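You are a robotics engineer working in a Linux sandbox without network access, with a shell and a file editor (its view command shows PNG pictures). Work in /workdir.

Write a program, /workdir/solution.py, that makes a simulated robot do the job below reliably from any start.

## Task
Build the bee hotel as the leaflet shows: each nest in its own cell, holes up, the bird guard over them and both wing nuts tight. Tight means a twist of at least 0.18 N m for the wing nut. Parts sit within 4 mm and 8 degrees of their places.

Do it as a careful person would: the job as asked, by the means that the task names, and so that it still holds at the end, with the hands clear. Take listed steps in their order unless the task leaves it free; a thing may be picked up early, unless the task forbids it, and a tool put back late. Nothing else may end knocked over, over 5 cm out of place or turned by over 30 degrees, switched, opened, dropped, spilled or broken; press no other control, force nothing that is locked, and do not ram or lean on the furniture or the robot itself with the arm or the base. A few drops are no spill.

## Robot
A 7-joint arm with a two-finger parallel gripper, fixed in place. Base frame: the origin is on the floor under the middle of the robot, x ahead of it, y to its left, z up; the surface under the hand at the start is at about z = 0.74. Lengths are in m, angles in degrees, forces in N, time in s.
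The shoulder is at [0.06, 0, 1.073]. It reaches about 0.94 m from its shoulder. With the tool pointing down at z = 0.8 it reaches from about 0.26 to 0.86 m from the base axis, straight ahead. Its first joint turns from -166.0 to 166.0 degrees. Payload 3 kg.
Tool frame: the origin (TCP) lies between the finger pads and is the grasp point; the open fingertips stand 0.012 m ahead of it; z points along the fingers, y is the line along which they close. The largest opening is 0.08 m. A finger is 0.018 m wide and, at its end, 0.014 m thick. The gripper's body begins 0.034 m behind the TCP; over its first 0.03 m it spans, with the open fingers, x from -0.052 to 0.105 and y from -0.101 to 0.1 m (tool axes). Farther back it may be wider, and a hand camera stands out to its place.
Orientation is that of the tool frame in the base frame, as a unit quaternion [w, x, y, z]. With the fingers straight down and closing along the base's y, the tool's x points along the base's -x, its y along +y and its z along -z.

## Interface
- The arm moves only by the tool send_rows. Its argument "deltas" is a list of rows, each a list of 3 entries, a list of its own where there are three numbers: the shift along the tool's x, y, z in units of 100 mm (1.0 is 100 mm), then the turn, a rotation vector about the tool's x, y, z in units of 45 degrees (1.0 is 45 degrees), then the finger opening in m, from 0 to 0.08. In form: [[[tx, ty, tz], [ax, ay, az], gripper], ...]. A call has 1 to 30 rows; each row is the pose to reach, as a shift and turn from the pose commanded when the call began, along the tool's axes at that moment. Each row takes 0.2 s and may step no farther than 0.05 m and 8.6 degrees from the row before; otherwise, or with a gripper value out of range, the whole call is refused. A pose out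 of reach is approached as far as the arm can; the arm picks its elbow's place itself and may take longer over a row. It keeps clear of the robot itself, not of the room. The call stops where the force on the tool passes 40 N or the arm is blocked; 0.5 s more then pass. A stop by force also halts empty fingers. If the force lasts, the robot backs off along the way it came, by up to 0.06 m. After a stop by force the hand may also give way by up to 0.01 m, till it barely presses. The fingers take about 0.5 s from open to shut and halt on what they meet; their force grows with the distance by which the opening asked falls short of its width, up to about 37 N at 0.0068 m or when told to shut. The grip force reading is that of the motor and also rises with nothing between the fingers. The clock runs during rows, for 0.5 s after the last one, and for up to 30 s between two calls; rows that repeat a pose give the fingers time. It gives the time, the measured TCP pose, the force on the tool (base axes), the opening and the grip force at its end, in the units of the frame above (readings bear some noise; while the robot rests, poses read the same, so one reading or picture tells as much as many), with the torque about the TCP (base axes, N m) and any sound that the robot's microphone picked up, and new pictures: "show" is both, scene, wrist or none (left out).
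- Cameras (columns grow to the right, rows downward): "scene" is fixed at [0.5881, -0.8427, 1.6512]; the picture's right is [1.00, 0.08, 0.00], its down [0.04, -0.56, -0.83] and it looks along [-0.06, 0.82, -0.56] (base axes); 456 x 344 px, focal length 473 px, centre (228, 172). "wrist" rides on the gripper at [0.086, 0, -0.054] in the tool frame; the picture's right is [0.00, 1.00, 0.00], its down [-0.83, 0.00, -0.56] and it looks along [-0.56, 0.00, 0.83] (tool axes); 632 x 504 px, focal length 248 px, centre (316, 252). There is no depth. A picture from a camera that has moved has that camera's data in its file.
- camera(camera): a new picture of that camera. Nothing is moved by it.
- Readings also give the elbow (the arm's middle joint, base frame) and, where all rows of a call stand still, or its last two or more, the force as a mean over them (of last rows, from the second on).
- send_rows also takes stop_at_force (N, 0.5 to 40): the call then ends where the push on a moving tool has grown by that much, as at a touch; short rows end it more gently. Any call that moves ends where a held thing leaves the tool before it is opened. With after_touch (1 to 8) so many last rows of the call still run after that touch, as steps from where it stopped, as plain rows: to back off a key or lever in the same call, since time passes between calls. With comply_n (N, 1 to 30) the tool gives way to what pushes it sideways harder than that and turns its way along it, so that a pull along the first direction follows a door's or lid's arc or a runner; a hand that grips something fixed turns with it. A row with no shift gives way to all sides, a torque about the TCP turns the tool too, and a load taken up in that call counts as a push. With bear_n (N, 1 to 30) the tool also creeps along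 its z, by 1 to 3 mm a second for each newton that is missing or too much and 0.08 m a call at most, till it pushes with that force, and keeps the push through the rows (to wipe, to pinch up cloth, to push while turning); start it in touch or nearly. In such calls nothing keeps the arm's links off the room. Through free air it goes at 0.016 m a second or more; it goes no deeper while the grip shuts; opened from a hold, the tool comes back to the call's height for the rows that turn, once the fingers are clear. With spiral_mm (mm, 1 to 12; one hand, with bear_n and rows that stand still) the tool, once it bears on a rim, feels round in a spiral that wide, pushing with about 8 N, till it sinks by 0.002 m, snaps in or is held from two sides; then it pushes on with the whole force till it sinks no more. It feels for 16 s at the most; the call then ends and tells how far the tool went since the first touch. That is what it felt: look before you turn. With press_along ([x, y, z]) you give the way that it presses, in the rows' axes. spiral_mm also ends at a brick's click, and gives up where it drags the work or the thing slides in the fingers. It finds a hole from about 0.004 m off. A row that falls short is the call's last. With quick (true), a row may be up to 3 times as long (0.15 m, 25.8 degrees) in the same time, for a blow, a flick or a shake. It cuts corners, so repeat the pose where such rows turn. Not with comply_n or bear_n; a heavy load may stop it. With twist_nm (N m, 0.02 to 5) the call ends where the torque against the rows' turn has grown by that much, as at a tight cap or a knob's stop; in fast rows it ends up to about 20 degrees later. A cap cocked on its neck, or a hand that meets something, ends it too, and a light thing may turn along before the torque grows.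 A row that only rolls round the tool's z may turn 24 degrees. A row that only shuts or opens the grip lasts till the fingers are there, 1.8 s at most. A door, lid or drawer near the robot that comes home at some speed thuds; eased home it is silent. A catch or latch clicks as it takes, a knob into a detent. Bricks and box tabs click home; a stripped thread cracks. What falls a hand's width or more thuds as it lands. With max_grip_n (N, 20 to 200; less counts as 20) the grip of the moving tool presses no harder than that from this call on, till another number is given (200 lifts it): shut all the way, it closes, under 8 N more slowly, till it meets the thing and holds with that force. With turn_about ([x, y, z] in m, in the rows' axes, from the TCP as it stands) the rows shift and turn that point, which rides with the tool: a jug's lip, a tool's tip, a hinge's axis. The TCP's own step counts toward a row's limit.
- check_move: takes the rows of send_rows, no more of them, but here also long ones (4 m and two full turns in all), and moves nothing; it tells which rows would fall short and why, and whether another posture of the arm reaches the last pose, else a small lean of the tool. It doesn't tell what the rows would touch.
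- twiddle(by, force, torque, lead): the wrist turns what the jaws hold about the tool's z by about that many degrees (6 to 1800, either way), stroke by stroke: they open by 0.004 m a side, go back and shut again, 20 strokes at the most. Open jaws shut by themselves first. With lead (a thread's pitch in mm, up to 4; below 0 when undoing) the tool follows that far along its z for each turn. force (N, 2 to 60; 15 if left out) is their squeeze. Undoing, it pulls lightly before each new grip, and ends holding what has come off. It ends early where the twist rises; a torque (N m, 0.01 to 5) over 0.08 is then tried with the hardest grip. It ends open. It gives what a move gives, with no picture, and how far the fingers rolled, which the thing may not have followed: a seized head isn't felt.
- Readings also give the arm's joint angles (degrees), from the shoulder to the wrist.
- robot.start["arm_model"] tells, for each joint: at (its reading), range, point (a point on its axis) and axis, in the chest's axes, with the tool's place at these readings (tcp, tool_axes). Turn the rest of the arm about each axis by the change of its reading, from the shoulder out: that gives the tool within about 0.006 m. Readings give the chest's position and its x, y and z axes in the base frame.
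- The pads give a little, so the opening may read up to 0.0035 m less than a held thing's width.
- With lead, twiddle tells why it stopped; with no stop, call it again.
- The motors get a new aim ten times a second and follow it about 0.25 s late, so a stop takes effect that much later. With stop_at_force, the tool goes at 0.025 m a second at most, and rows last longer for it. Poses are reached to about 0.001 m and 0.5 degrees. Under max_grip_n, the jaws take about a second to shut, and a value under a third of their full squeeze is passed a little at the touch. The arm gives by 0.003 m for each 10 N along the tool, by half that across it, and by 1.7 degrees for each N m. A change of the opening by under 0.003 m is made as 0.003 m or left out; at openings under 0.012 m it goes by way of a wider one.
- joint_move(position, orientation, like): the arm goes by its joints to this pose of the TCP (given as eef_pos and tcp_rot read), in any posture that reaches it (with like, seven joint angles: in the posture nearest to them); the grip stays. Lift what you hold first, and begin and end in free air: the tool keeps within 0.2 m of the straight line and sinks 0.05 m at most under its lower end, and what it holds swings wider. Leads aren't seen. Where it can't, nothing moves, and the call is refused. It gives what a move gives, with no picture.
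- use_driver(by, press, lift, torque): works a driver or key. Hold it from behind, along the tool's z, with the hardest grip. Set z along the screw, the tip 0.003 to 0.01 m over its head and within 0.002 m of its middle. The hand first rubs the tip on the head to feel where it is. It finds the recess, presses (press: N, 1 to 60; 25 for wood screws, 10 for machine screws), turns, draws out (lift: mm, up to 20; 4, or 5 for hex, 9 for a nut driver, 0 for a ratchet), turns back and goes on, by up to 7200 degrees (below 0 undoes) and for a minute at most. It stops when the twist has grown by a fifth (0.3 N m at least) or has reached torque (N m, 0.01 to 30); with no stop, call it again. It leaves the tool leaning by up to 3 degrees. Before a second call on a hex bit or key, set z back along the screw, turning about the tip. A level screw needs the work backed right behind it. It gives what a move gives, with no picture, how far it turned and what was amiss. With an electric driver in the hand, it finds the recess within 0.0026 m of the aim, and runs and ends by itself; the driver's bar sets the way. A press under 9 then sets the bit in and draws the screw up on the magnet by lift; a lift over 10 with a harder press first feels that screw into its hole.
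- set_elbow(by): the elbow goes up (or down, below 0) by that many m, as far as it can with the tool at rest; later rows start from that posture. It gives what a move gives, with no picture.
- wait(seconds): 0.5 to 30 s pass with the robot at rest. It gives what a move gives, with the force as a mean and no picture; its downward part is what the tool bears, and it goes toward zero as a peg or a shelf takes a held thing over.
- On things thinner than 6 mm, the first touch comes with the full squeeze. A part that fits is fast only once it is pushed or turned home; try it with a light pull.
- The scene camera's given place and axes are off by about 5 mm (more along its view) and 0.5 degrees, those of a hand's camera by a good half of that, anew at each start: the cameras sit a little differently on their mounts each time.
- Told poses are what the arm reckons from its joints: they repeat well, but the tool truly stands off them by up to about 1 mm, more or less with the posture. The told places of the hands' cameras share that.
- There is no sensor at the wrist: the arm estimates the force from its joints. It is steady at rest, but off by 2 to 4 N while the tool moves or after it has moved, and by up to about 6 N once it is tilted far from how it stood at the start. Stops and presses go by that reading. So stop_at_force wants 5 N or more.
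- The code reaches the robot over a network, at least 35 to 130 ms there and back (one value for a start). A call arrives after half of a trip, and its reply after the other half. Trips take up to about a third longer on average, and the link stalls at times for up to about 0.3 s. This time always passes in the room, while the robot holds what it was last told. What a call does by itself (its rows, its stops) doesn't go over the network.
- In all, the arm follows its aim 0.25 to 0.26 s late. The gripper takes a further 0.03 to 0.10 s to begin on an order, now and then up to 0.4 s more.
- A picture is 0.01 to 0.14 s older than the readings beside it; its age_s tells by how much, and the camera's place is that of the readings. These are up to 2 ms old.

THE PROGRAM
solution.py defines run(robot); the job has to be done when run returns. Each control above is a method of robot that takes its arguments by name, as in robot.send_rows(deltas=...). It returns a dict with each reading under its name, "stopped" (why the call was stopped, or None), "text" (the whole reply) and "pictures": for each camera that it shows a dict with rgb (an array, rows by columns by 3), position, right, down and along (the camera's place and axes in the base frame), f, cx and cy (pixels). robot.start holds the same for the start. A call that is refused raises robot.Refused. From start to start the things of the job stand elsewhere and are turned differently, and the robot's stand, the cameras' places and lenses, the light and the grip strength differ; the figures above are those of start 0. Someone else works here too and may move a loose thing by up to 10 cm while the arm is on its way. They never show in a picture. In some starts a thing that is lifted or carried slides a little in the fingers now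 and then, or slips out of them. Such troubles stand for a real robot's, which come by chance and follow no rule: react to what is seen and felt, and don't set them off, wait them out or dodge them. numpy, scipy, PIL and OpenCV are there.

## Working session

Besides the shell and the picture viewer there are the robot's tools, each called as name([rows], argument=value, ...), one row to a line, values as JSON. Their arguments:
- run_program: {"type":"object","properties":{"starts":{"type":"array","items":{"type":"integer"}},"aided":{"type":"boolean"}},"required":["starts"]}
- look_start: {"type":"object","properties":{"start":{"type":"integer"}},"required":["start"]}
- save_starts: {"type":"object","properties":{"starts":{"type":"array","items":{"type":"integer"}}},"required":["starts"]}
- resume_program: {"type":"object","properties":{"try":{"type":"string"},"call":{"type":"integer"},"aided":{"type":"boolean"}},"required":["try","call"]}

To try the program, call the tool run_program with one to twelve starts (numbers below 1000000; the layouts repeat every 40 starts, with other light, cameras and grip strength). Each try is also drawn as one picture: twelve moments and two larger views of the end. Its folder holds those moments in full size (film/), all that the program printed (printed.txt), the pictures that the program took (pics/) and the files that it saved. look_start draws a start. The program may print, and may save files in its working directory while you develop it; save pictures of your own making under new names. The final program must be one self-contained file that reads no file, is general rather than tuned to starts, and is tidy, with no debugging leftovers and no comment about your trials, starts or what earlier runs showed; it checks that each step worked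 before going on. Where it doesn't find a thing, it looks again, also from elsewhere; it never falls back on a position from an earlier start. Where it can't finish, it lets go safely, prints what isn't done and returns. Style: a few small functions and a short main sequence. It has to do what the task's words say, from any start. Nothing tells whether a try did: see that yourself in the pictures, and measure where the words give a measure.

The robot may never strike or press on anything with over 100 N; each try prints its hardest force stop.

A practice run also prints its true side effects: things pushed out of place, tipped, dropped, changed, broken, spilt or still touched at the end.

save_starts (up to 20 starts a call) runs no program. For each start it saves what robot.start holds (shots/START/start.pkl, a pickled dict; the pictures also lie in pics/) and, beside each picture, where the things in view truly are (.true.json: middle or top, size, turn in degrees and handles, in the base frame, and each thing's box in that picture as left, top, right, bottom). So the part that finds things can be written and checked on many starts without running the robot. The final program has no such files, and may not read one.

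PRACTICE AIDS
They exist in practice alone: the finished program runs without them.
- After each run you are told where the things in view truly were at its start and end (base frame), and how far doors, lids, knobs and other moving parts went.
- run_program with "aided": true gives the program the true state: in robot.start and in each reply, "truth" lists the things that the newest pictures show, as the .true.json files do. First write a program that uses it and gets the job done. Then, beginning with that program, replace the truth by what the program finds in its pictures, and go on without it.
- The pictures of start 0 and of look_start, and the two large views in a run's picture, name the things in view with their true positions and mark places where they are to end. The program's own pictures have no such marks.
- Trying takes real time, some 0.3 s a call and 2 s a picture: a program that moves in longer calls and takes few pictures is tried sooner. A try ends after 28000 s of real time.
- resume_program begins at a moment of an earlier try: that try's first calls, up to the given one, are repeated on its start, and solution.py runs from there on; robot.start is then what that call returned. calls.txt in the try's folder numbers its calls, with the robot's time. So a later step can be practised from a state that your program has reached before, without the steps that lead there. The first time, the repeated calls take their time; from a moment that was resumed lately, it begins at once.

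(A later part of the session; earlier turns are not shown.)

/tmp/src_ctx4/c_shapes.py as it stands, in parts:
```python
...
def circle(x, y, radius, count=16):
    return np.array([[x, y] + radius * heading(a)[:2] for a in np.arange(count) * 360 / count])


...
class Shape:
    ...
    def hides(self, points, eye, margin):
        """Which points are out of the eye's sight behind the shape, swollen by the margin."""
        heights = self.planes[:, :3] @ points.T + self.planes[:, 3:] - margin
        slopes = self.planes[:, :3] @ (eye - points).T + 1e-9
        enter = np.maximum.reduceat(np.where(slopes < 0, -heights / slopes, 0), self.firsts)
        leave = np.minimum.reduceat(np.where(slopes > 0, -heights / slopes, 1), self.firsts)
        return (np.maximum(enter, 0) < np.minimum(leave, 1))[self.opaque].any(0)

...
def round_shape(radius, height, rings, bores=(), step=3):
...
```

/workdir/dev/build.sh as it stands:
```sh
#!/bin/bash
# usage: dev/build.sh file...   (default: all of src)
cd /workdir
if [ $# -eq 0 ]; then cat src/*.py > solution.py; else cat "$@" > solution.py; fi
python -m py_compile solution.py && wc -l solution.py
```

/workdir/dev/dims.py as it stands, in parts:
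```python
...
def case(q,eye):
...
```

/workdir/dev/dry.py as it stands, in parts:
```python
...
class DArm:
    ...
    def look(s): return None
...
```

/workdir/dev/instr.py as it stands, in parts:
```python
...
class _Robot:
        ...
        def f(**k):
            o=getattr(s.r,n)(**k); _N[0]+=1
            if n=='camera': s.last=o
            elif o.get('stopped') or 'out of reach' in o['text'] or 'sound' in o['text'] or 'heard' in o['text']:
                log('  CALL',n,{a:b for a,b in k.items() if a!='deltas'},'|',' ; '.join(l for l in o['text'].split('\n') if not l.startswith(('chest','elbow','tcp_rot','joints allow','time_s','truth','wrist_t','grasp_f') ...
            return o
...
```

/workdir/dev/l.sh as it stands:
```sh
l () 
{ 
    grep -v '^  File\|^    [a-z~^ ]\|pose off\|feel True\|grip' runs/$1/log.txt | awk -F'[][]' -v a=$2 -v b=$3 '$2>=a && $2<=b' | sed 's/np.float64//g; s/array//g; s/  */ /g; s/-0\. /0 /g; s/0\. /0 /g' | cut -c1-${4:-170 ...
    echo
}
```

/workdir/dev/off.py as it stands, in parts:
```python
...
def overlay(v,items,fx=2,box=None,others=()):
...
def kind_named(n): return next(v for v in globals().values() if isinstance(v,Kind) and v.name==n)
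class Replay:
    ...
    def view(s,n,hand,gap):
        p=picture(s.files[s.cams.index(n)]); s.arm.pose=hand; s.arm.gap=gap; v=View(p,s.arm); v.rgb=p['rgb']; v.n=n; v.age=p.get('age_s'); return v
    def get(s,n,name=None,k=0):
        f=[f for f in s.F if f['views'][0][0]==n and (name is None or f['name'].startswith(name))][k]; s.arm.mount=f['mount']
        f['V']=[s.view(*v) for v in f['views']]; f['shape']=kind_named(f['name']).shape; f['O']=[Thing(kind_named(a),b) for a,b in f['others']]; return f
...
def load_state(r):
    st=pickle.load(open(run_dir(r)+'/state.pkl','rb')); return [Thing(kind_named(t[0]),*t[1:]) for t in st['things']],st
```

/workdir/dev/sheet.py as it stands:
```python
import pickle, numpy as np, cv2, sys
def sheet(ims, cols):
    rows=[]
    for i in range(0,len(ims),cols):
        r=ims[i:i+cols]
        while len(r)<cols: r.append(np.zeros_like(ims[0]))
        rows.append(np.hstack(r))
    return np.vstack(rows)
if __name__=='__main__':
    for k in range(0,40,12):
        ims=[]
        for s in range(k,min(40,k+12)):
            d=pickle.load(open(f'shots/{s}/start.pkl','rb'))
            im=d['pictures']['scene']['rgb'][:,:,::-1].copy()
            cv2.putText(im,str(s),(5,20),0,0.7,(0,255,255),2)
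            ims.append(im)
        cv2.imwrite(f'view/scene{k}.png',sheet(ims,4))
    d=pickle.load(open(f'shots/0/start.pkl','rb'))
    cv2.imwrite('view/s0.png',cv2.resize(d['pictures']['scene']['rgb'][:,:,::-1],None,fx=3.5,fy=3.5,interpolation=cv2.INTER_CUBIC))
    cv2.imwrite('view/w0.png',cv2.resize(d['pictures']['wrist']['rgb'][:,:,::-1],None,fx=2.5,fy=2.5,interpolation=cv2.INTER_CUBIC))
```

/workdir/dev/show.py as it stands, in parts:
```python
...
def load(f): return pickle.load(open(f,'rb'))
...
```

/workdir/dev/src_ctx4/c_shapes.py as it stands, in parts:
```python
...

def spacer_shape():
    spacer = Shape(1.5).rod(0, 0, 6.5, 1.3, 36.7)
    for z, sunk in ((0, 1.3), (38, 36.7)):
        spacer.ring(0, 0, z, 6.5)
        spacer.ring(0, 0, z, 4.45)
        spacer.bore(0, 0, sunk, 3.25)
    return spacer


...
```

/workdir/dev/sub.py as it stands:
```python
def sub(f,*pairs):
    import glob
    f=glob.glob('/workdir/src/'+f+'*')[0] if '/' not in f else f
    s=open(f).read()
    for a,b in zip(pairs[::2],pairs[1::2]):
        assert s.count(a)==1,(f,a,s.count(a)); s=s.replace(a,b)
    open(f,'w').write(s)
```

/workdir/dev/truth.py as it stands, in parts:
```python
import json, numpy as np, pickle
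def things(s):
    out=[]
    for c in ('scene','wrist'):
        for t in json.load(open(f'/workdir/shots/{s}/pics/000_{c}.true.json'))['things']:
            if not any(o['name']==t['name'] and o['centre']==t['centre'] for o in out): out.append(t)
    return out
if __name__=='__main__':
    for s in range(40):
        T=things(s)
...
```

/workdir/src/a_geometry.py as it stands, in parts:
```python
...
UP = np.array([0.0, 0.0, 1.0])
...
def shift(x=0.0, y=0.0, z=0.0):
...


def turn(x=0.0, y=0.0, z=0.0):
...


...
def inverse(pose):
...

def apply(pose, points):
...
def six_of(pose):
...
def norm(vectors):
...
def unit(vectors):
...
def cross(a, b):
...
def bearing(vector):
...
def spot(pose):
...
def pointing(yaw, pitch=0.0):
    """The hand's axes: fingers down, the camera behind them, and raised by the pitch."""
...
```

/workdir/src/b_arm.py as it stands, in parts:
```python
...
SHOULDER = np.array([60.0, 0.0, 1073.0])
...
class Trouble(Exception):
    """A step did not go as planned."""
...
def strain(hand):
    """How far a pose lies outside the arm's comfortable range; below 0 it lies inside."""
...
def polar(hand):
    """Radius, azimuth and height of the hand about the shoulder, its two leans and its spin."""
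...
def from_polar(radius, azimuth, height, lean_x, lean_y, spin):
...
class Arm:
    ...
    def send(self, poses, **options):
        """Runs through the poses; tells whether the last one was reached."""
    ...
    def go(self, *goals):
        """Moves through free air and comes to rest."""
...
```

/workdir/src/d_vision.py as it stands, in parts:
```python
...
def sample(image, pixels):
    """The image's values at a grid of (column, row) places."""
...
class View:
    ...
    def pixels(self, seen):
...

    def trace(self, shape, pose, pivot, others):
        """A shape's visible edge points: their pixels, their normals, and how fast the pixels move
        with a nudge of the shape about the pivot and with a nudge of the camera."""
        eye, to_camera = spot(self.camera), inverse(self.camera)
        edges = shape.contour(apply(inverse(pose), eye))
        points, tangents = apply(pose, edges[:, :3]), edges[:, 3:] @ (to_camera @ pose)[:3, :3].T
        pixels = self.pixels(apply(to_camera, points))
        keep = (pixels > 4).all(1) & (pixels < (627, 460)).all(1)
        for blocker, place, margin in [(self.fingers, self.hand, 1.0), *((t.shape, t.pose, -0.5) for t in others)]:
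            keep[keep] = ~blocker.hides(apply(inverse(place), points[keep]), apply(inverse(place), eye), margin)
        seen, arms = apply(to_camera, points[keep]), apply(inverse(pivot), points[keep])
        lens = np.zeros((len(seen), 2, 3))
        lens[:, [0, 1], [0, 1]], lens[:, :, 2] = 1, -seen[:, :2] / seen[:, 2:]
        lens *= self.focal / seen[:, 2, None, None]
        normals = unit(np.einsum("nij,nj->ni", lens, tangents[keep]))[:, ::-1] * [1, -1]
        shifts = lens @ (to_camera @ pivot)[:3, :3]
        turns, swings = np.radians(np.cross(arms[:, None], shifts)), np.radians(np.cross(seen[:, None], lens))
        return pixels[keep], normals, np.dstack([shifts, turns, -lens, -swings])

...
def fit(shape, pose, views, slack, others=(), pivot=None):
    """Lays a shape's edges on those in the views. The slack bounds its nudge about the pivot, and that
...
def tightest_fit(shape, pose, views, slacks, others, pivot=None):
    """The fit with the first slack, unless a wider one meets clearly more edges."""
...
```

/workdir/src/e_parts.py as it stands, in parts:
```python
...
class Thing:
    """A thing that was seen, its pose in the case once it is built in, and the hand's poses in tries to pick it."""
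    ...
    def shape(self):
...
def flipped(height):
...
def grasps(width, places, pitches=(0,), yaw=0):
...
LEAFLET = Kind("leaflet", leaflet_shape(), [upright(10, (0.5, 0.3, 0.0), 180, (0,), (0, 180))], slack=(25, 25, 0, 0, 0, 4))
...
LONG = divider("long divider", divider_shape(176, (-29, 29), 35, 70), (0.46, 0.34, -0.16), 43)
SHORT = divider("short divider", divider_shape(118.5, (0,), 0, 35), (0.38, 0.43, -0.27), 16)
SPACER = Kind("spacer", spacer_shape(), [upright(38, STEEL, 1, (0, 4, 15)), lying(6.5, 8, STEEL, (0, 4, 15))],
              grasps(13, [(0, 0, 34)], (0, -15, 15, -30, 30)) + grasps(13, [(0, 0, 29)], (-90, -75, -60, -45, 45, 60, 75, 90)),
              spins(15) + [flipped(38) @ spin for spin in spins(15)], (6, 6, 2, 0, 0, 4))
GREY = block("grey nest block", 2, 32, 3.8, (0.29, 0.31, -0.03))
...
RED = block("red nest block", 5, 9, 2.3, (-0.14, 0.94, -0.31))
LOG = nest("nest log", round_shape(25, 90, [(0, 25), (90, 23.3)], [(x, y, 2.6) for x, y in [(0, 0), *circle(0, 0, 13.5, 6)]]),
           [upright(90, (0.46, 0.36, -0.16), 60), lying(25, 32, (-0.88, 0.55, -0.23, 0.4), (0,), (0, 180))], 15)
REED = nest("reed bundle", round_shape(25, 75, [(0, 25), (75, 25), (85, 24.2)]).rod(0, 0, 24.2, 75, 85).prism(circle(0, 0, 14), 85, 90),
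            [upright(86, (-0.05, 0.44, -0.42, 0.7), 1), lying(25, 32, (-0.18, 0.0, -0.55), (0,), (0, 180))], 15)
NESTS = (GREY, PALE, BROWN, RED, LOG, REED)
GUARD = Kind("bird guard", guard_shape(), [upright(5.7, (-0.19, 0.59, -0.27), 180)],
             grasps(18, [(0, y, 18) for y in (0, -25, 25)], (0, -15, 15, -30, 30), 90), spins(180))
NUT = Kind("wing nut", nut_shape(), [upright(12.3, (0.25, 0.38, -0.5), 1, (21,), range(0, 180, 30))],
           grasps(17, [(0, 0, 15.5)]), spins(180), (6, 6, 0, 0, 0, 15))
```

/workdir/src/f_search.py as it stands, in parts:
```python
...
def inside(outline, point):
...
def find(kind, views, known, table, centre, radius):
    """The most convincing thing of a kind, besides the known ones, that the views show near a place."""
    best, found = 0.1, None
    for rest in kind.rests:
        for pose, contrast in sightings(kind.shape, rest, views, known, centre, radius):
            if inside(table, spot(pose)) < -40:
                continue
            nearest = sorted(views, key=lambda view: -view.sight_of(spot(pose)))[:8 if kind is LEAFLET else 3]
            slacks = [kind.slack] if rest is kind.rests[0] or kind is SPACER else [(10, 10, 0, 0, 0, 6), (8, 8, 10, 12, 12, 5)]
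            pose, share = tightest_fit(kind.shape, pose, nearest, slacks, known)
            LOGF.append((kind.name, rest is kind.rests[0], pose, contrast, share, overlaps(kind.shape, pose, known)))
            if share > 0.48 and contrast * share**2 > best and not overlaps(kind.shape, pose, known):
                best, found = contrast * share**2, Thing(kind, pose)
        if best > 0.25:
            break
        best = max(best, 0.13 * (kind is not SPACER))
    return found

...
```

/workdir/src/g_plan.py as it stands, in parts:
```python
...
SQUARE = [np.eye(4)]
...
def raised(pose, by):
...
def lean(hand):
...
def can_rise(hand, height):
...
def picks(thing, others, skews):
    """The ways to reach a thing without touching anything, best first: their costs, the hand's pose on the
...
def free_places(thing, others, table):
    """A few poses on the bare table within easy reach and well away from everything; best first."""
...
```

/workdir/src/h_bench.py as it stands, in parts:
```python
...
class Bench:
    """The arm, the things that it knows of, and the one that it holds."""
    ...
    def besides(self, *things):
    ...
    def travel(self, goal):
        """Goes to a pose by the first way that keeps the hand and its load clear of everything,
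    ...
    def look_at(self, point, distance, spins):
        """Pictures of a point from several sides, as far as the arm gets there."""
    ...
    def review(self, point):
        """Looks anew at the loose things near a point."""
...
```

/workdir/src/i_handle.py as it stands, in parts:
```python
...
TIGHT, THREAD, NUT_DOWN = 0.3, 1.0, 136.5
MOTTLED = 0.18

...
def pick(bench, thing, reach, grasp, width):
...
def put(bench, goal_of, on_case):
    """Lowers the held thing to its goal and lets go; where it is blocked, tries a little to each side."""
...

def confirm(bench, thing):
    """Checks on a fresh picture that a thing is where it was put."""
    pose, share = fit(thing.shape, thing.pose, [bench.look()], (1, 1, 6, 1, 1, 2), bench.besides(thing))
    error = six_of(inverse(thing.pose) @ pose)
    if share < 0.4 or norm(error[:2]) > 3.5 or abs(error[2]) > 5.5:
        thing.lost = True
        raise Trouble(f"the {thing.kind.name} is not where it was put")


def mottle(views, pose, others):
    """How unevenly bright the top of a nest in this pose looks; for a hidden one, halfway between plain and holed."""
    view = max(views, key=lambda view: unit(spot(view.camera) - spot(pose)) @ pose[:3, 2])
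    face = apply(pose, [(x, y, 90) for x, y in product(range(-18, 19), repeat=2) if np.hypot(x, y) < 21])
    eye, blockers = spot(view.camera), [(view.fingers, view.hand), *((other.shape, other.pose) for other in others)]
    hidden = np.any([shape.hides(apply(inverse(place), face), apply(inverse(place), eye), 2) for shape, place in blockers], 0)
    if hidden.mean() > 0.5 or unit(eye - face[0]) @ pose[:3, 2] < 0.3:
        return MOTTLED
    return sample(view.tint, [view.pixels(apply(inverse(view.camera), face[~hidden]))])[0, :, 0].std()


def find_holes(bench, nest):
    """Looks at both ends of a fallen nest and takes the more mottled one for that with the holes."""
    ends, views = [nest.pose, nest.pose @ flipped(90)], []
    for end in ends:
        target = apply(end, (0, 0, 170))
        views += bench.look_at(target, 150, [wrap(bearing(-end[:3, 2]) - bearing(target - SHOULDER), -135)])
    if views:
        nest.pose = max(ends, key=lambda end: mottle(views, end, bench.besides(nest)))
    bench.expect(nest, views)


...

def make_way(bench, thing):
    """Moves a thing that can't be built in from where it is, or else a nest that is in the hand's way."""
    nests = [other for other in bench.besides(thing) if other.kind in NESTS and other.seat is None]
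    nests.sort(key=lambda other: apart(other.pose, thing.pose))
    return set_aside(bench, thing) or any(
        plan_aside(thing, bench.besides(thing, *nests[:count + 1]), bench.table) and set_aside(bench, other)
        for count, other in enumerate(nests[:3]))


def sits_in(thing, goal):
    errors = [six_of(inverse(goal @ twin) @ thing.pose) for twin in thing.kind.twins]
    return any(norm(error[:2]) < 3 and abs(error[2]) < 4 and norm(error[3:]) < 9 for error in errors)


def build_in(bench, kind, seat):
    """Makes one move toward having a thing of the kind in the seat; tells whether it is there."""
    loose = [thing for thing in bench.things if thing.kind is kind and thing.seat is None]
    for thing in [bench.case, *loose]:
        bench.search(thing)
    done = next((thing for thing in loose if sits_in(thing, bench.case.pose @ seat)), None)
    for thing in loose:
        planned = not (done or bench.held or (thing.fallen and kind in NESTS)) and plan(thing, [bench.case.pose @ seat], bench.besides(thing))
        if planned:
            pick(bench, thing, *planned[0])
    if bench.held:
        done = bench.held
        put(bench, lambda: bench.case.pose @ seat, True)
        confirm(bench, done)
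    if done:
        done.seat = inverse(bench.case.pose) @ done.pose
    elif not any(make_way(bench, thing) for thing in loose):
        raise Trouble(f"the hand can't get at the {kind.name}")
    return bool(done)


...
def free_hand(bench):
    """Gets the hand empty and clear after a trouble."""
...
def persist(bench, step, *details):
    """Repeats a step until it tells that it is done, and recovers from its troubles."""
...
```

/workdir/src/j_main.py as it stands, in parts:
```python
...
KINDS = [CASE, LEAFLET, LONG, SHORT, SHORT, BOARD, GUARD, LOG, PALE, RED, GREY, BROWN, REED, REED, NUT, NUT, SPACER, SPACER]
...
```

```bash
cd /workdir && source dev/l.sh; l 026_start12 248 270 150 | grep mottle; cat dev/topmap.py; cat > /tmp/v.py <<'E'
import sys; sys.path.insert(0,'/workdir/dev')
from off import *
R=Replay('026_start12'); f=R.get(250,'red')
ims=[overlay(v,[(f['shape'],f['after'])],1.0) for v in f['V']]
L=pickle.load(open('data/layouts.pkl','rb'))
for r in ['023_start16','026_start16']:
    th,st=load_state(r); print(r,six_of(inverse(L[16]['leaflet'])@th[1].pose))
R=Replay('026_start16'); f=R.get(26,'case'); ims.append(overlay(f['V'][0],[(LEAFLET.shape,th[1].pose)],1.0))
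R=Replay('026_start9'); f=[f for f in R.F if f['name']=='spacer' and len(f['views'])==3][-1]; f=R.get(f['views'][0][0],'spacer'); ims.append(overlay(f['V'][1],[(f['shape'],f['after'])],1.0))
cv2.imwrite('/tmp/o.png',np.vstack([np.hstack(ims[:2]),np.hstack(ims[2:])]))
E
python /tmp/v.py
```

```text
[253] mottle 0.312 
[253] mottle 0.393 
[268] mottle 0.316 
[268] mottle 0.418 
from tplan import *
def topmap(s,th=None,size=420,centre=None,scale=None):
    th=th or world(s)[0]; mid=L[s%40]['mid'] if centre is None else centre; scale=scale or size/1100
    im=np.full((size,size,3),255,np.uint8); P=lambda p:np.int32(np.c_[size/2-(p[:,1]-mid[1])*scale,size/2-(p[:,0]-mid[0])*scale])
    cv2.fillPoly(im,[P(L[s%40]['table'])],(225,235,215))
    for r in (400,600,800): cv2.polylines(im,[P(circle(60,0,r,90))],True,(200,200,200))
    for t in sorted(th,key=lambda t:t.skin[:,2].max()*(t.kind is not SPACER)+999*(t.kind is SPACER)):
        for c in t.shape.corners:
            cv2.polylines(im,[cv2.convexHull(P(apply(t.pose,c)))],True,(0,0,255) if t.kind in (SPACER,NUT) else (90,90,90))
        if t.kind.width==50: cv2.putText(im,t.kind.name[:3] if t.kind is not LOG else 'log',tuple(map(int,P(t.middle[None])[0]+[-10,3])),0,0.35,(255,0,0))
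    cv2.putText(im,str(s),(5,20),0,0.6,(0,0,0),2); return im
if __name__=='__main__':
    ims=[topmap(int(s),size=480) for s in sys.argv[1:]]
    while len(ims)%3: ims.append(ims[0]*0)
    cv2.imwrite('view/map.png',np.vstack([np.hstack(ims[i:i+3]) for i in range(0,len(ims),3)]))
023_start16 [-6.16  0.5   0.   -0.   -0.    0.15]
026_start16 [ -7.41  47.97  -0.    -0.     0.   174.94]
```

View /tmp/o.png

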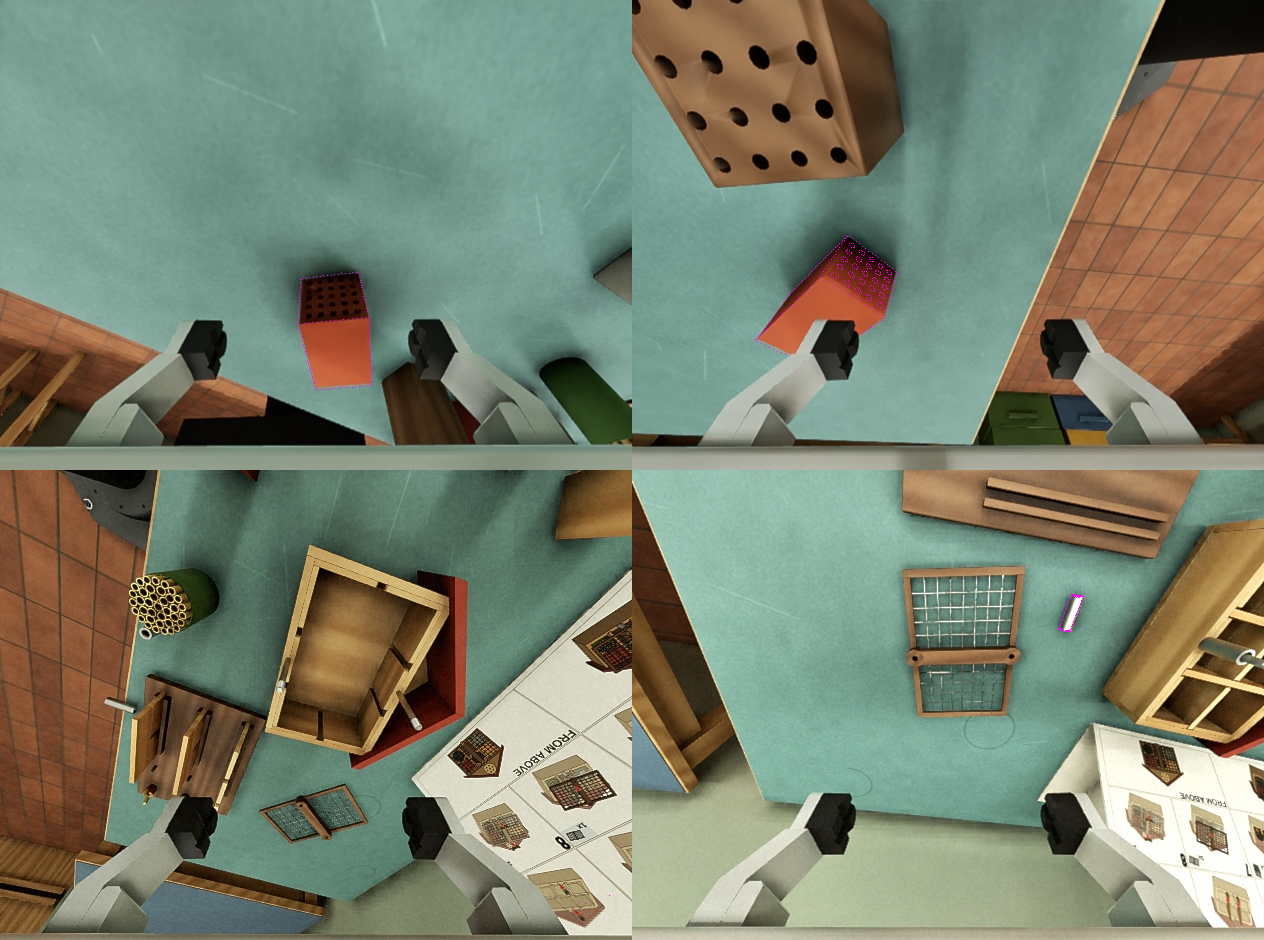

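```bash
cd /workdir && cat > /tmp/m.py <<'E'
import sys; sys.path.insert(0,'/workdir/dev')
from off import *
L=pickle.load(open('data/layouts.pkl','rb'))
print('leaflet facing',[round(bearing(apply(inverse(L[s]['leaflet']),SHOULDER))) for s in range(40)])
G=np.dstack([*np.mgrid[-19:20,-19:20],np.full((39,39),90)]); M=norm(G[...,:2])<20
def meas(view,pose):
    b=sample(view.tint,view.pixels(apply(inverse(view.camera)@pose,G)))[...,0]
    g=lambda s:cv2.GaussianBlur(b*M.astype(np.float32),None,s)/cv2.GaussianBlur(M.astype(np.float32),None,s).clip(1e-3)
    hp=(g(1)-g(3))[M]; return np.array([b[M].std(),hp.std(),np.percentile(abs(hp),80)])
for r in ['024_start1','024_start4','024_start15','025_start15','025_start19','026_start12','026_start14']:
    R=Replay(r); seen=[]
    for f in R.F:
        if len(f['views'])==2 and kind_named(f['name']) in NESTS and f['after'][2,2]<0.5 and f['slack'][0]==5:
            m=apply(f['after'],(0,0,45))
            if any(norm(m-s)<12 for s in seen): continue
            seen.append(m); R.arm.mount=f['mount']; V=[R.view(*v) for v in f['views']]
            ms=[meas(max(V,key=lambda v:unit(spot(v.camera)-spot(e))@e[:3,2]),e) for e in (f['after'],f['after']@flipped(90))]
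            np.set_printoptions(precision=3); print(r,f['views'][0][0],f['name'][:6],round(f['share'],2),*ms)
E
python /tmp/m.py
```

```text
leaflet facing [-79, -78, -88, -86, -71, -75, -75, -81, -91, -72, -98, -86, -89, -76, -88, -101, -86, -97, -85, -107, -73, -85, -86, -78, -86, -90, -95, -84, -78, -85, -105, -91, -90, -83, -91, -81, -86, -85, -83, -82]
024_start1 46 nest l 0.82 [0.479 0.266 0.183] [0.137 0.064 0.088]
024_start4 47 nest l 0.9 [0.538 0.048 0.059] [0.585 0.314 0.209]
024_start4 79 nest l 0.17 [0.068 0.01  0.013] [0.573 0.114 0.165]
024_start4 94 nest l 0.69 [0.115 0.051 0.066] [0.578 0.332 0.226]
024_start4 177 reed b 0.71 [0.393 0.201 0.251] [0.101 0.023 0.029]
024_start4 200 reed b 0.78 [0.427 0.176 0.228] [0.086 0.013 0.016]
024_start15 46 nest l 0.82 [0.479 0.266 0.183] [0.137 0.064 0.088]
025_start15 142 pale n 0.76 [0.425 0.195 0.184] [0.342 0.043 0.048]
025_start15 166 pale n 0.8 [0.46  0.214 0.206] [0.326 0.044 0.047]
025_start15 284 brown  0.76 [0.177 0.057 0.057] [0.317 0.173 0.165]
025_start15 346 grey n 0.67 [0.172 0.086 0.049] [0.29  0.029 0.022]
025_start15 390 reed b 0.5 [0.119 0.041 0.037] [0.64  0.227 0.29 ]
025_start19 47 nest l 0.64 [0.114 0.051 0.066] [0.228 0.102 0.086]
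025_start19 72 nest l 0.62 [0.316 0.167 0.112] [0.127 0.051 0.065]
025_start19 155 reed b 0.42 [0.287 0.153 0.191] [0.248 0.029 0.033]
025_start19 293 red ne 0.4 [0.43  0.037 0.049] [0.26  0.148 0.154]
026_start12 250 red ne 0.41 [0.364 0.027 0.025] [0.312 0.184 0.193]
026_start14 154 nest l 0.76 [0.437 0.24  0.156] [0.65  0.131 0.154]
```

```bash
cd /workdir && cat > /tmp/e.py <<'E'
import sys; sys.path.insert(0,'/workdir/dev')
from sub import sub
s=open('/workdir/src/i_handle.py').read()
a,b=s.index('def mottle('),s.index('def find_holes(')
s=s[:a]+'''def mottle(views, pose, others):
    """How speckled the top of a lying nest looks; for a hidden top, a value between plain and holed."""
    view = max(views, key=lambda view: unit(spot(view.camera) - spot(pose)) @ pose[:3, 2])
    face = apply(pose, [(x, y, 90) for x, y in product(range(-18, 19), repeat=2) if np.hypot(x, y) < 21])
    face = face[view.shows(face, others)]
    if len(face) < 500 or unit(spot(view.camera) - face[0]) @ pose[:3, 2] < 0.3:
        return MOTTLED
    pairs = face + np.multiply.outer([-1.5, 1.5], unit(cross(UP, pose[:3, 2])))
    left, right = sample(view.tint, view.pixels(apply(inverse(view.camera), pairs)))[..., 0]
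    return (left - right).std()


'''+s[b:]
a,b=s.index('def confirm('),s.index('def mottle(')
s=s[:a]+'''def sits_in(thing, goal):
    errors = [six_of(inverse(goal @ twin) @ thing.pose) for twin in thing.kind.twins]
    return any(norm(error[:2]) < 2.8 and abs(error[2]) < 5 and norm(error[3:]) < 9 for error in errors)


def confirm(bench, thing):
    """Checks on a fresh picture that a thing is where it was put."""
    slacks = (1, 1, 6, 1, 1, 2), (4, 4, 6, 1, 1, 2)
    pose, share = tightest_fit(thing.shape, thing.pose, [bench.look()], slacks, bench.besides(thing))
    if share < 0.4 or not sits_in(Thing(thing.kind, pose), thing.pose):
        thing.lost = True
        raise Trouble(f"the {thing.kind.name} is not where it was put")


'''+s[b:]
a=s.index('def sits_in(',s.index('def make_way')); b=s.index('def build_in(')
s=s[:a]+s[b:]
open('/workdir/src/i_handle.py','w').write(s)
sub('i_','MOTTLED = 0.18','MOTTLED = 0.13')
sub('d_','''        pixels = self.pixels(apply(to_camera, points))
        keep = (pixels > 4).all(1) & (pixels < (627, 460)).all(1)
        for blocker, place, margin in [(self.fingers, self.hand, 1.0), *((t.shape, t.pose, -0.5) for t in others)]:
            keep[keep] = ~blocker.hides(apply(inverse(place), points[keep]), apply(inverse(place), eye), margin)
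''','''        keep = self.shows(points, others)
''','return pixels[keep], normals,','return self.pixels(seen), normals,',
'''    def trace(''','''    def shows(self, points, others):
        """Which points lie in the picture and are hidden neither by the fingers nor by other things."""
        pixels, eye = self.pixels(apply(inverse(self.camera), points)), spot(self.camera)
        keep = (pixels > 4).all(1) & (pixels < (627, 460)).all(1)
        for blocker, place, margin in [(self.fingers, self.hand, 1.0), *((t.shape, t.pose, -0.5) for t in others)]:
            keep[keep] = ~blocker.hides(apply(inverse(place), points[keep]), apply(inverse(place), eye), margin)
        return keep

    def trace(''')
sub('f_','''            if inside(table, spot(pose)) < -40:''','''            if inside(table, spot(pose)) < -40 or (kind is LEAFLET and apply(inverse(pose), SHOULDER)[1] > 0):''')
sub('c_','''def spacer_shape():''','''def log_shape():
    log = round_shape(25, 90, [(0, 25), (90, 23.3)], [(0, 0, 2.6)])
    log.bores += [(x, y, 90, 2.6) for x, y in circle(0, 0, 13.5, 6)]
    return log


def spacer_shape():''')
sub('e_','''round_shape(25, 90, [(0, 25), (90, 23.3)], [(x, y, 2.6) for x, y in [(0, 0), *circle(0, 0, 13.5, 6)]]),
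           [upright''','''log_shape(), [upright''',
'''(0,), (0, 180))], 15)
REED''','''(0,), (0, 180))], 15)
LOG.grasps += grasps(50, [(0, 0, 95)], (0, -15, 15))
REED''',
'''(-90, -75, -60, -45, 45, 60, 75, 90)),''','''(-90, -75, -60, -45, 45, 60, 75, 90))
              + [(shift(z=19) @ turn(x=90) @ pointing(0), 38)],''')
E
python /tmp/e.py; cat > /tmp/m.py <<'E'
import sys; sys.path.insert(0,'/workdir/dev')
from off import *
for r in ['024_start4','024_start15','025_start15','025_start19','026_start12','026_start14']:
    R=Replay(r); seen=[]
    for f in R.F:
        if len(f['views'])==2 and kind_named(f['name']) in NESTS and f['after'][2,2]<0.5 and f['slack'][0]==5:
            m=apply(f['after'],(0,0,45))
            if any(norm(m-s)<12 for s in seen): continue
            seen.append(m); R.arm.mount=f['mount']; V=[R.view(*v) for v in f['views']]; O=[Thing(kind_named(a),b) for a,b in f['others']]
            print(f['name'][:6],*[f'{mottle(V,e,O):.2f}' for e in (f['after'],f['after']@flipped(90))],end=' | ')
print()
for r in ['026_start11','026_start21','026_start12','026_start14','023_start5','023_start7']:
    R=Replay(r); print(r,end=': ')
    for f in R.F:
        if f['name']=='nest log' and len(f['views'])==1 and f['after'][2,2]>0.9:
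            R.arm.mount=f['mount']; V=[R.view(*v) for v in f['views']]; O=[Thing(kind_named(a),b) for a,b in f['others']]
            sl=f['slack'] if f['slack'][2]!=6 else (4,4,6,1,1,2)
            p,s=fit(LOG.shape,f['before'],V,sl,O,f['pivot']); print(f"{'h' if f['pivot'] is not None else 'c' if sl[2]==6 else ''}{f['share']:.2f}>{s:.2f}",(spot(p)-spot(f['before'])).round(1) if sl[2]==6 else '',end=' ')
    print()
E
python /tmp/m.py
```

```text
Traceback (most recent call last):
  File "/tmp/m.py", line 10, in <module>
    print(f['name'][:6],*[f'{mottle(V,e,O):.2f}' for e in (f['after'],f['after']@flipped(90))],end=' | ')
                             ~~~~~~^^^^^^^
  File "/workdir/src/i_handle.py", line 128, in mottle
    pairs = face + np.multiply.outer([-1.5, 1.5], unit(cross(UP, pose[:3, 2])))
            ~~~~~^~~~~~~~~~~~~~~~~~~~~~~~~~~~~~~~~~~~~~~~~~~~~~~~~~~~~~~~~~~~~~
ValueError: operands could not be broadcast together with shapes (1249,3) (2,3) 
```

```bash
cd /workdir && python - <<'E'
import sys; sys.path.insert(0,'/workdir/dev')
from sub import sub
sub('i_','''    pairs = face + np.multiply.outer([-1.5, 1.5], unit(cross(UP, pose[:3, 2])))
''','''    pairs = [face + step * unit(cross(UP, pose[:3, 2])) for step in (-1.5, 1.5)]
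''')
E
python /tmp/m.py
```

```text
nest l 0.13 0.65 | nest l 0.02 0.34 | nest l 0.16 0.71 | reed b 0.56 0.08 | reed b 0.48 0.06 | nest l 0.56 0.20 | pale n 0.46 0.06 | pale n 0.49 0.06 | brown  0.13 0.38 | grey n 0.20 0.03 | reed b 0.10 0.58 | nest l 0.15 0.21 | nest l 0.35 0.14 | reed b 0.43 0.12 | red ne 0.11 0.31 | red ne 0.04 0.40 | nest l 0.51 0.28 | 
026_start11: 0.89>0.86  0.81>0.85  h0.53>0.67  h0.57>0.69  h0.57>0.70  h0.57>0.71  c0.22>0.96 [ 3.6  0.8 -2.2] 
026_start21: 0.91>0.88  0.84>0.89  h0.61>0.77  h0.61>0.74  h0.65>0.81  h0.64>0.81  c0.37>0.92 [-1.1  3.2 -1.9] 
026_start12: 0.96>0.94  0.80>0.77  h0.53>0.73  h0.56>0.78  h0.57>0.76  h0.56>0.75  c0.53>0.74 [-1.6  2.3 -1.7] 
026_start14: 0.85>0.88  0.81>0.78  h0.07>0.07  h0.39>0.39  h0.09>0.09  h0.38>0.38  h0.51>0.51  h0.81>0.81  h0.79>0.79  h0.79>0.79  0.91>0.91  0.81>0.76  h0.83>0.83  h0.84>0.80  h0.88>0.87  h0.88>0.86  c0.82>0.73 [-1.3 -1.3 -0.6] 
023_start5: 0.86>0.86  0.82>0.74  h0.65>0.83  h0.66>0.86  h0.64>0.85  h0.65>0.84  c0.63>0.92 [-0.3 -0.1 -1.1] 
023_start7: 0.92>0.86  0.84>0.89  h0.81>0.81  h0.84>0.82  h0.75>0.76  h0.74>0.76  c0.95>0.93 [ 0.3  0.3 -2.1] 
```

```bash
cd /workdir && sed -i 's/^MOTTLED = 0.13/MOTTLED = 0.17/' src/i_handle.py && source dev/l.sh; l 026_start14 66 80 130 | grep -v 'fit case\|nest block\|reed\|nut\|guard'; l 026_start14 139 200 150 | grep 'log\|feel\|lined'; l 026_start12 98 160 150 | grep 'spacer\|feel\|CALL' | grep -v 'TRUE off'
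```

```text
[67] fit short divider 0.68 [ 0.03 -0.41 0 0 0 0.23] [67]
[67] fit short divider 0.71 [ 0 0.38 0 0 0 -0.05] [67, 65]
[71] CALL send_rows {} | eef_pos: [0.4282, -0.2429, 0.8691] ; ft_force: [0.5, 1.5, -0.3] ; opening: 0.0 ; j: [8.6, 5.9, -40.7, 148
[71] TROUBLE in build_in : a part slipped out of the fingers
[77] TRUE off short divider [ 1.27 -5.13 -51.12] at [0.429, -0.232, 0.79] tilt 0
[79] TRUE off short divider [ 1.27 -5.13 -51.12] at [0.429, -0.232, 0.79] tilt 0

[148] TRUE off nest log [ 72.67 122.09 -161.6 ] at [0.514, 0.249, 0.765] tilt 90
[150] TRUE off nest log [ 72.67 122.09 -161.6 ] at [0.514, 0.249, 0.765] tilt 90
[152] TRUE off nest log [ 72.67 122.09 -161.6 ] at [0.514, 0.249, 0.765] tilt 90
[152] fit nest log 0.15 [-0.36 -3.54 0 0 0 2.71] [148, 150, 152]
[152] find nest log (([515., 251., 765.]), (-0.0)) [(0.34, 0.66, 0.71), (0.2, 0.66, 0.55), (0.15, 0.39, 0.62)]
[157] fit nest log 0.76 [-0.74 -1.73 0 0 0 0.11] [154, 157]
[157] plan nest log NONE 
[157] plan nest log [555.04 30.27 768.18 -15.99 40.07 -1.76] g [-3.07 -0.82 85. ] w 50 goal [610 36. 740.] up 1.0 (2.1s)
[159] fit nest log 0.71 [ 0.11 0.88 0 0 0 0.03] [159]
[162] fit nest log 0.84 [ 0.76 1.16 0 0 0 0.2 ] [162]
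[162] fit nest log 0.70 [-0.78 -1.07 0 0 0 -0.1 ] [162, 159]
[170] TRUE held nest log err(tool) [ 4.7 -3.67 3.12] tilt 6 believed 0.0
[170] fit nest log hand 0.07 [-0.71 -0.74 0.12 0.58 -0.24 -0.45] [170]
[170] fit nest log hand 0.39 [ 0.53 -0.4 -2.11 2.11 -9.44 -1.47] [170]
[172] TRUE held nest log err(tool) [ 4.78 -3.67 2.59] tilt 6 believed 0.0
[172] fit nest log hand 0.09 [-0.16 -0.56 -0.06 0.41 -0.06 -0.32] [172]
[172] fit nest log hand 0.38 [-0.2 -0.24 -1.52 2.29 -7.1 -1.81] [172]
[173] lined up rise 1 [608.42 35.74 831. 31.96 -31.68 45.26] in case [ 89.03 336.59 0 0 0 86.87] 
[174] feel False left [ 0.77 -0.59 5. ] 
[178] TRUE held nest log err(tool) [ 4.24 -2.53 2.34] tilt 4 believed 0.0
[178] fit nest log hand 0.51 [ 0.16 -0.52 -0.14 1.62 0.31 -1.54] [178]
[178] fit nest log hand 0.81 [ 0.27 -0.24 2.05 1.94 2.35 -1.94] [178]
[180] TRUE held nest log err(tool) [ 2.77 -0.23 1.29] tilt 0 believed 0.0
[180] fit nest log hand 0.79 [-0.11 0 -0.01 0 0.1 0.01] [180]
[180] fit nest log hand 0.79 [-0.22 0 0.03 -0.01 0.21 0.01] [180]
[181] lined up rise 1 [607.32 35.66 832.67 35.24 -31.83 44.21] in case [ 89.03 336.59 0 0 0 86.87] 
[184] === set_aside nest log True fallen False (3.5s)
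[184] === build_in nest log False t=356.8 (3.5s)
[184] plan nest log [610 36. 825. 0 0 45.] g [ 0 0 85.] w 50 goal [400.37 18.32 752.5 ] up 1.0 
[186] fit nest log 0.91 [ 0.54 -0.28 0 0 0 -12.86] [186]
[188] fit nest log 0.81 [ 0.08 -0.01 0 0 0 -1.51] [188]
[188] fit nest log 0.84 [-0.03 0 0 0 0 -0.08] [188, 186]
[194] TRUE held nest log err(tool) [0.42 0.53 0.31] tilt 0 believed 0.0
[194] fit nest log hand 0.83 [-0.67 0.43 0.5 0.02 -0.27 -0.03] [194]
[194] fit nest log hand 0.84 [-0.73 0.42 0.54 0.04 -0.27 -0.04] [194]
[196] TRUE held nest log err(tool) [ 2.02 -0.38 -0.35] tilt 0 believed 0.0
[196] fit nest log hand 0.88 [-0.03 0.02 -0.07 0.01 0.07 0 ] [196]
[196] fit nest log hand 0.88 [-0.04 0.02 -0.06 0.01 0.08 -0.01] [196]
[197] lined up rise 11 [400.33 18.26 952.11 0 0 50.88] in case [ 0 93.5 12.5 0 0 75. ] 
[98] fit spacer 0.51 [ 2.14 -2.37 0.36 0 0 2.08] [98]
[98] TROUBLE in set_aside : the spacer is not where it was
[98] TROUBLE in build_in : the spacer is not where it was
[107] fit spacer 0.56 [ 0.01 0.69 -1.41 0 0 2.5 ] [103, 105, 107]
[107] plan spacer NONE 
[107] plan spacer NONE 
[107] plan spacer [670.07 -12.86 756.39 30 0.45 90.86] g [ 9.89 0 29. ] w 13 goal [670 -12. 740.] up 1.0 
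[107] plan spacer [601.95 38.93 758.97 0.07 31.4 7. ] g [-11.21 3.01 29. ] w 13 goal [670.27 -10.38 746.5 ] up 0.0 
[109] fit spacer 0.43 [ 1.85 0.07 -0.6 0 0 -2.44] [109]
[112] fit spacer 0.48 [-0.96 0.91 -0.23 0 0 -0.82] [112]
[112] fit spacer 0.45 [-0.09 -0.26 -0.01 0 0 -0.81] [112, 109]
[114] CALL send_rows {'stop_at_force': 8.0} | eef_pos: [0.5296, 0.3791, 0.7602] ; ft_force: [1.5, 1.7, 3.3] ; opening: 0.0248 ; j: [42.0, 54.1, -4.8, 
[114] feel False left [-0.02 0.6 2.07] 
[114] TROUBLE in set_aside : the fingers met something at the spacer
[114] TROUBLE in build_in : the fingers met something at the spacer
[122] fit spacer 0.51 [ 1.95 -4.85 0.53 0 0 0.12] [118, 120, 122]
[122] find spacer (([524., 367., 750.]), (0.0)) [(0.22, 0.56, 0.62), (0.22, 0.55, 0.63), (0.11, 0.35, 0.57)]
[122] plan spacer [600.73 38.69 759.71 -10.2 28.21 19.88] g [-9.89 0 29. ] w 13 goal [404.88 55.51 822.5 ] up 1.0 
[124] fit spacer 0.60 [ 0.7 -0.88 0.48 0 0 0.32] [124]
[127] fit spacer 0.64 [ 1.19 -0.4 -0.43 0 0 -0.84] [127]
[127] fit spacer 0.55 [-0.06 0.15 -0.37 0 0 0.4 ] [127, 124]
[134] TRUE held spacer err(tool) [-0.36 -0.22 0.97] tilt 0 believed 0.0
[134] fit spacer hand 0.79 [-0.43 0.09 1.41 -0.03 0.01 -0.01] [134]
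[134] fit spacer hand 0.78 [-0.67 0.09 1.7 -0.07 -0.33 -0.1 ] [134]
[134] TROUBLE in line_up : the spacer can't be set down from this grasp
[134] TROUBLE in build_in : the spacer can't be set down from this grasp
[149] reviewed [292.86 325.5 936.21] lost ['spacer'] 
[156] fit spacer 0.13 [-0.61 -1.29 1.33 0 0 -0.01] [152, 154, 156]
[156] find spacer (([ 715., -141., 759.]), (1.0)) [(0.39, 0.57, 0.82), (0.25, 0.38, 0.81), (0.09, 0.27, 0.58)]
[156] plan spacer [669.77 -12.11 773.9 0 0 42.11] g [ 0 0 34.] w 13 goal [405.29 55.51 822.5 ] up 1.0 
[158] fit spacer 0.82 [-0.08 0.31 -0.04 0 0 0 ] [158]
```

```bash
cd /workdir && cat > /tmp/e.py <<'E'
import sys; sys.path.insert(0,'/workdir/dev')
from sub import sub
sub('g_','''def can_rise(hand, height):
    return all(strain(raised(hand, by)) < 0 for''','''def can_rise(hand, height, leeway=0):
    return all(strain(raised(hand, by)) < leeway for''',
'obstacles, near=None):','obstacles, near=None, leeway=0):',
'if lean(hand) < 60 and can_rise(hand, 140):','if lean(hand) < 63 + leeway and can_rise(hand, 140, leeway):',
'range(1, 36, 2)','range(1, 34 + leeway, 2)')
sub('i_','bench.arm.pose if attempt else None)','bench.arm.pose if attempt else None, 5)')
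E
python /tmp/e.py; cat > dev/drop2.py <<'E'

def _run(robot):
    bench=Bench(robot,KINDS); persist(bench,survey); arm=bench.arm; rng=np.random.default_rng(int(bench.case.pose[0,3]*10))
    for k,kind in enumerate([NUT,NUT,SHORT,SHORT,LONG,GUARD]):
        t=next(t for t in bench.things if t.kind is kind and not t.tries)
        try:
            o=picks(t,bench.besides(t),SQUARE)[0]; pick(bench,t,*o[1:])
            if k:
                p=free_places(t,bench.besides(t),bench.table)[0]
                bench.travel(from_polar(*polar(p)[:2],arm.pose[2,3]+70,0,0,rng.uniform(0,90)))
            else: arm.go(shift(2,2,0)@arm.pose)
            place=spot(arm.pose); arm.aim=60
            try: arm.send([arm.pose@shift(4*j,0,0)@turn(y=3*j) for j in range(6)])
            except Trouble: pass
            log('=== DEV DROP',kind.name); bench.held=None; t.lost=True; t.pose=arm.pose@inverse(bench.grasp); arm.aim=80
            arm.go(raised(arm.pose,60)); bench.review(place)
            c=[x for x in arm.robot.last['truth'] if x['name'].endswith(kind.name)]; x=min(c,key=lambda x:norm(1000*np.array(x['centre'][:2])-place[:2]))
            log('=== LANDED',kind.name,x['centre'],'tilt',x['tilt'],'yaw',x['yaw'],'dist',norm(1000*np.array(x['centre'][:2])-place[:2]).round(),'lost',t.lost)
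            if t.lost: t.pose=shift(*(1000*np.array(x['centre'])-t.shape.middle*[1,1,0]))@shift(z=-20); t.lost=False
            if kind is NUT: bench.look_at(1000*np.array(x['centre']),130,(0,90))
        except Exception as e: log('=== LANDED fail',kind.name,e); t.tries+=(np.eye(4),); free_hand(bench)
E
dev/build.sh src/*.py dev/instr.py dev/drop2.py
```

```text
1487 solution.py
```

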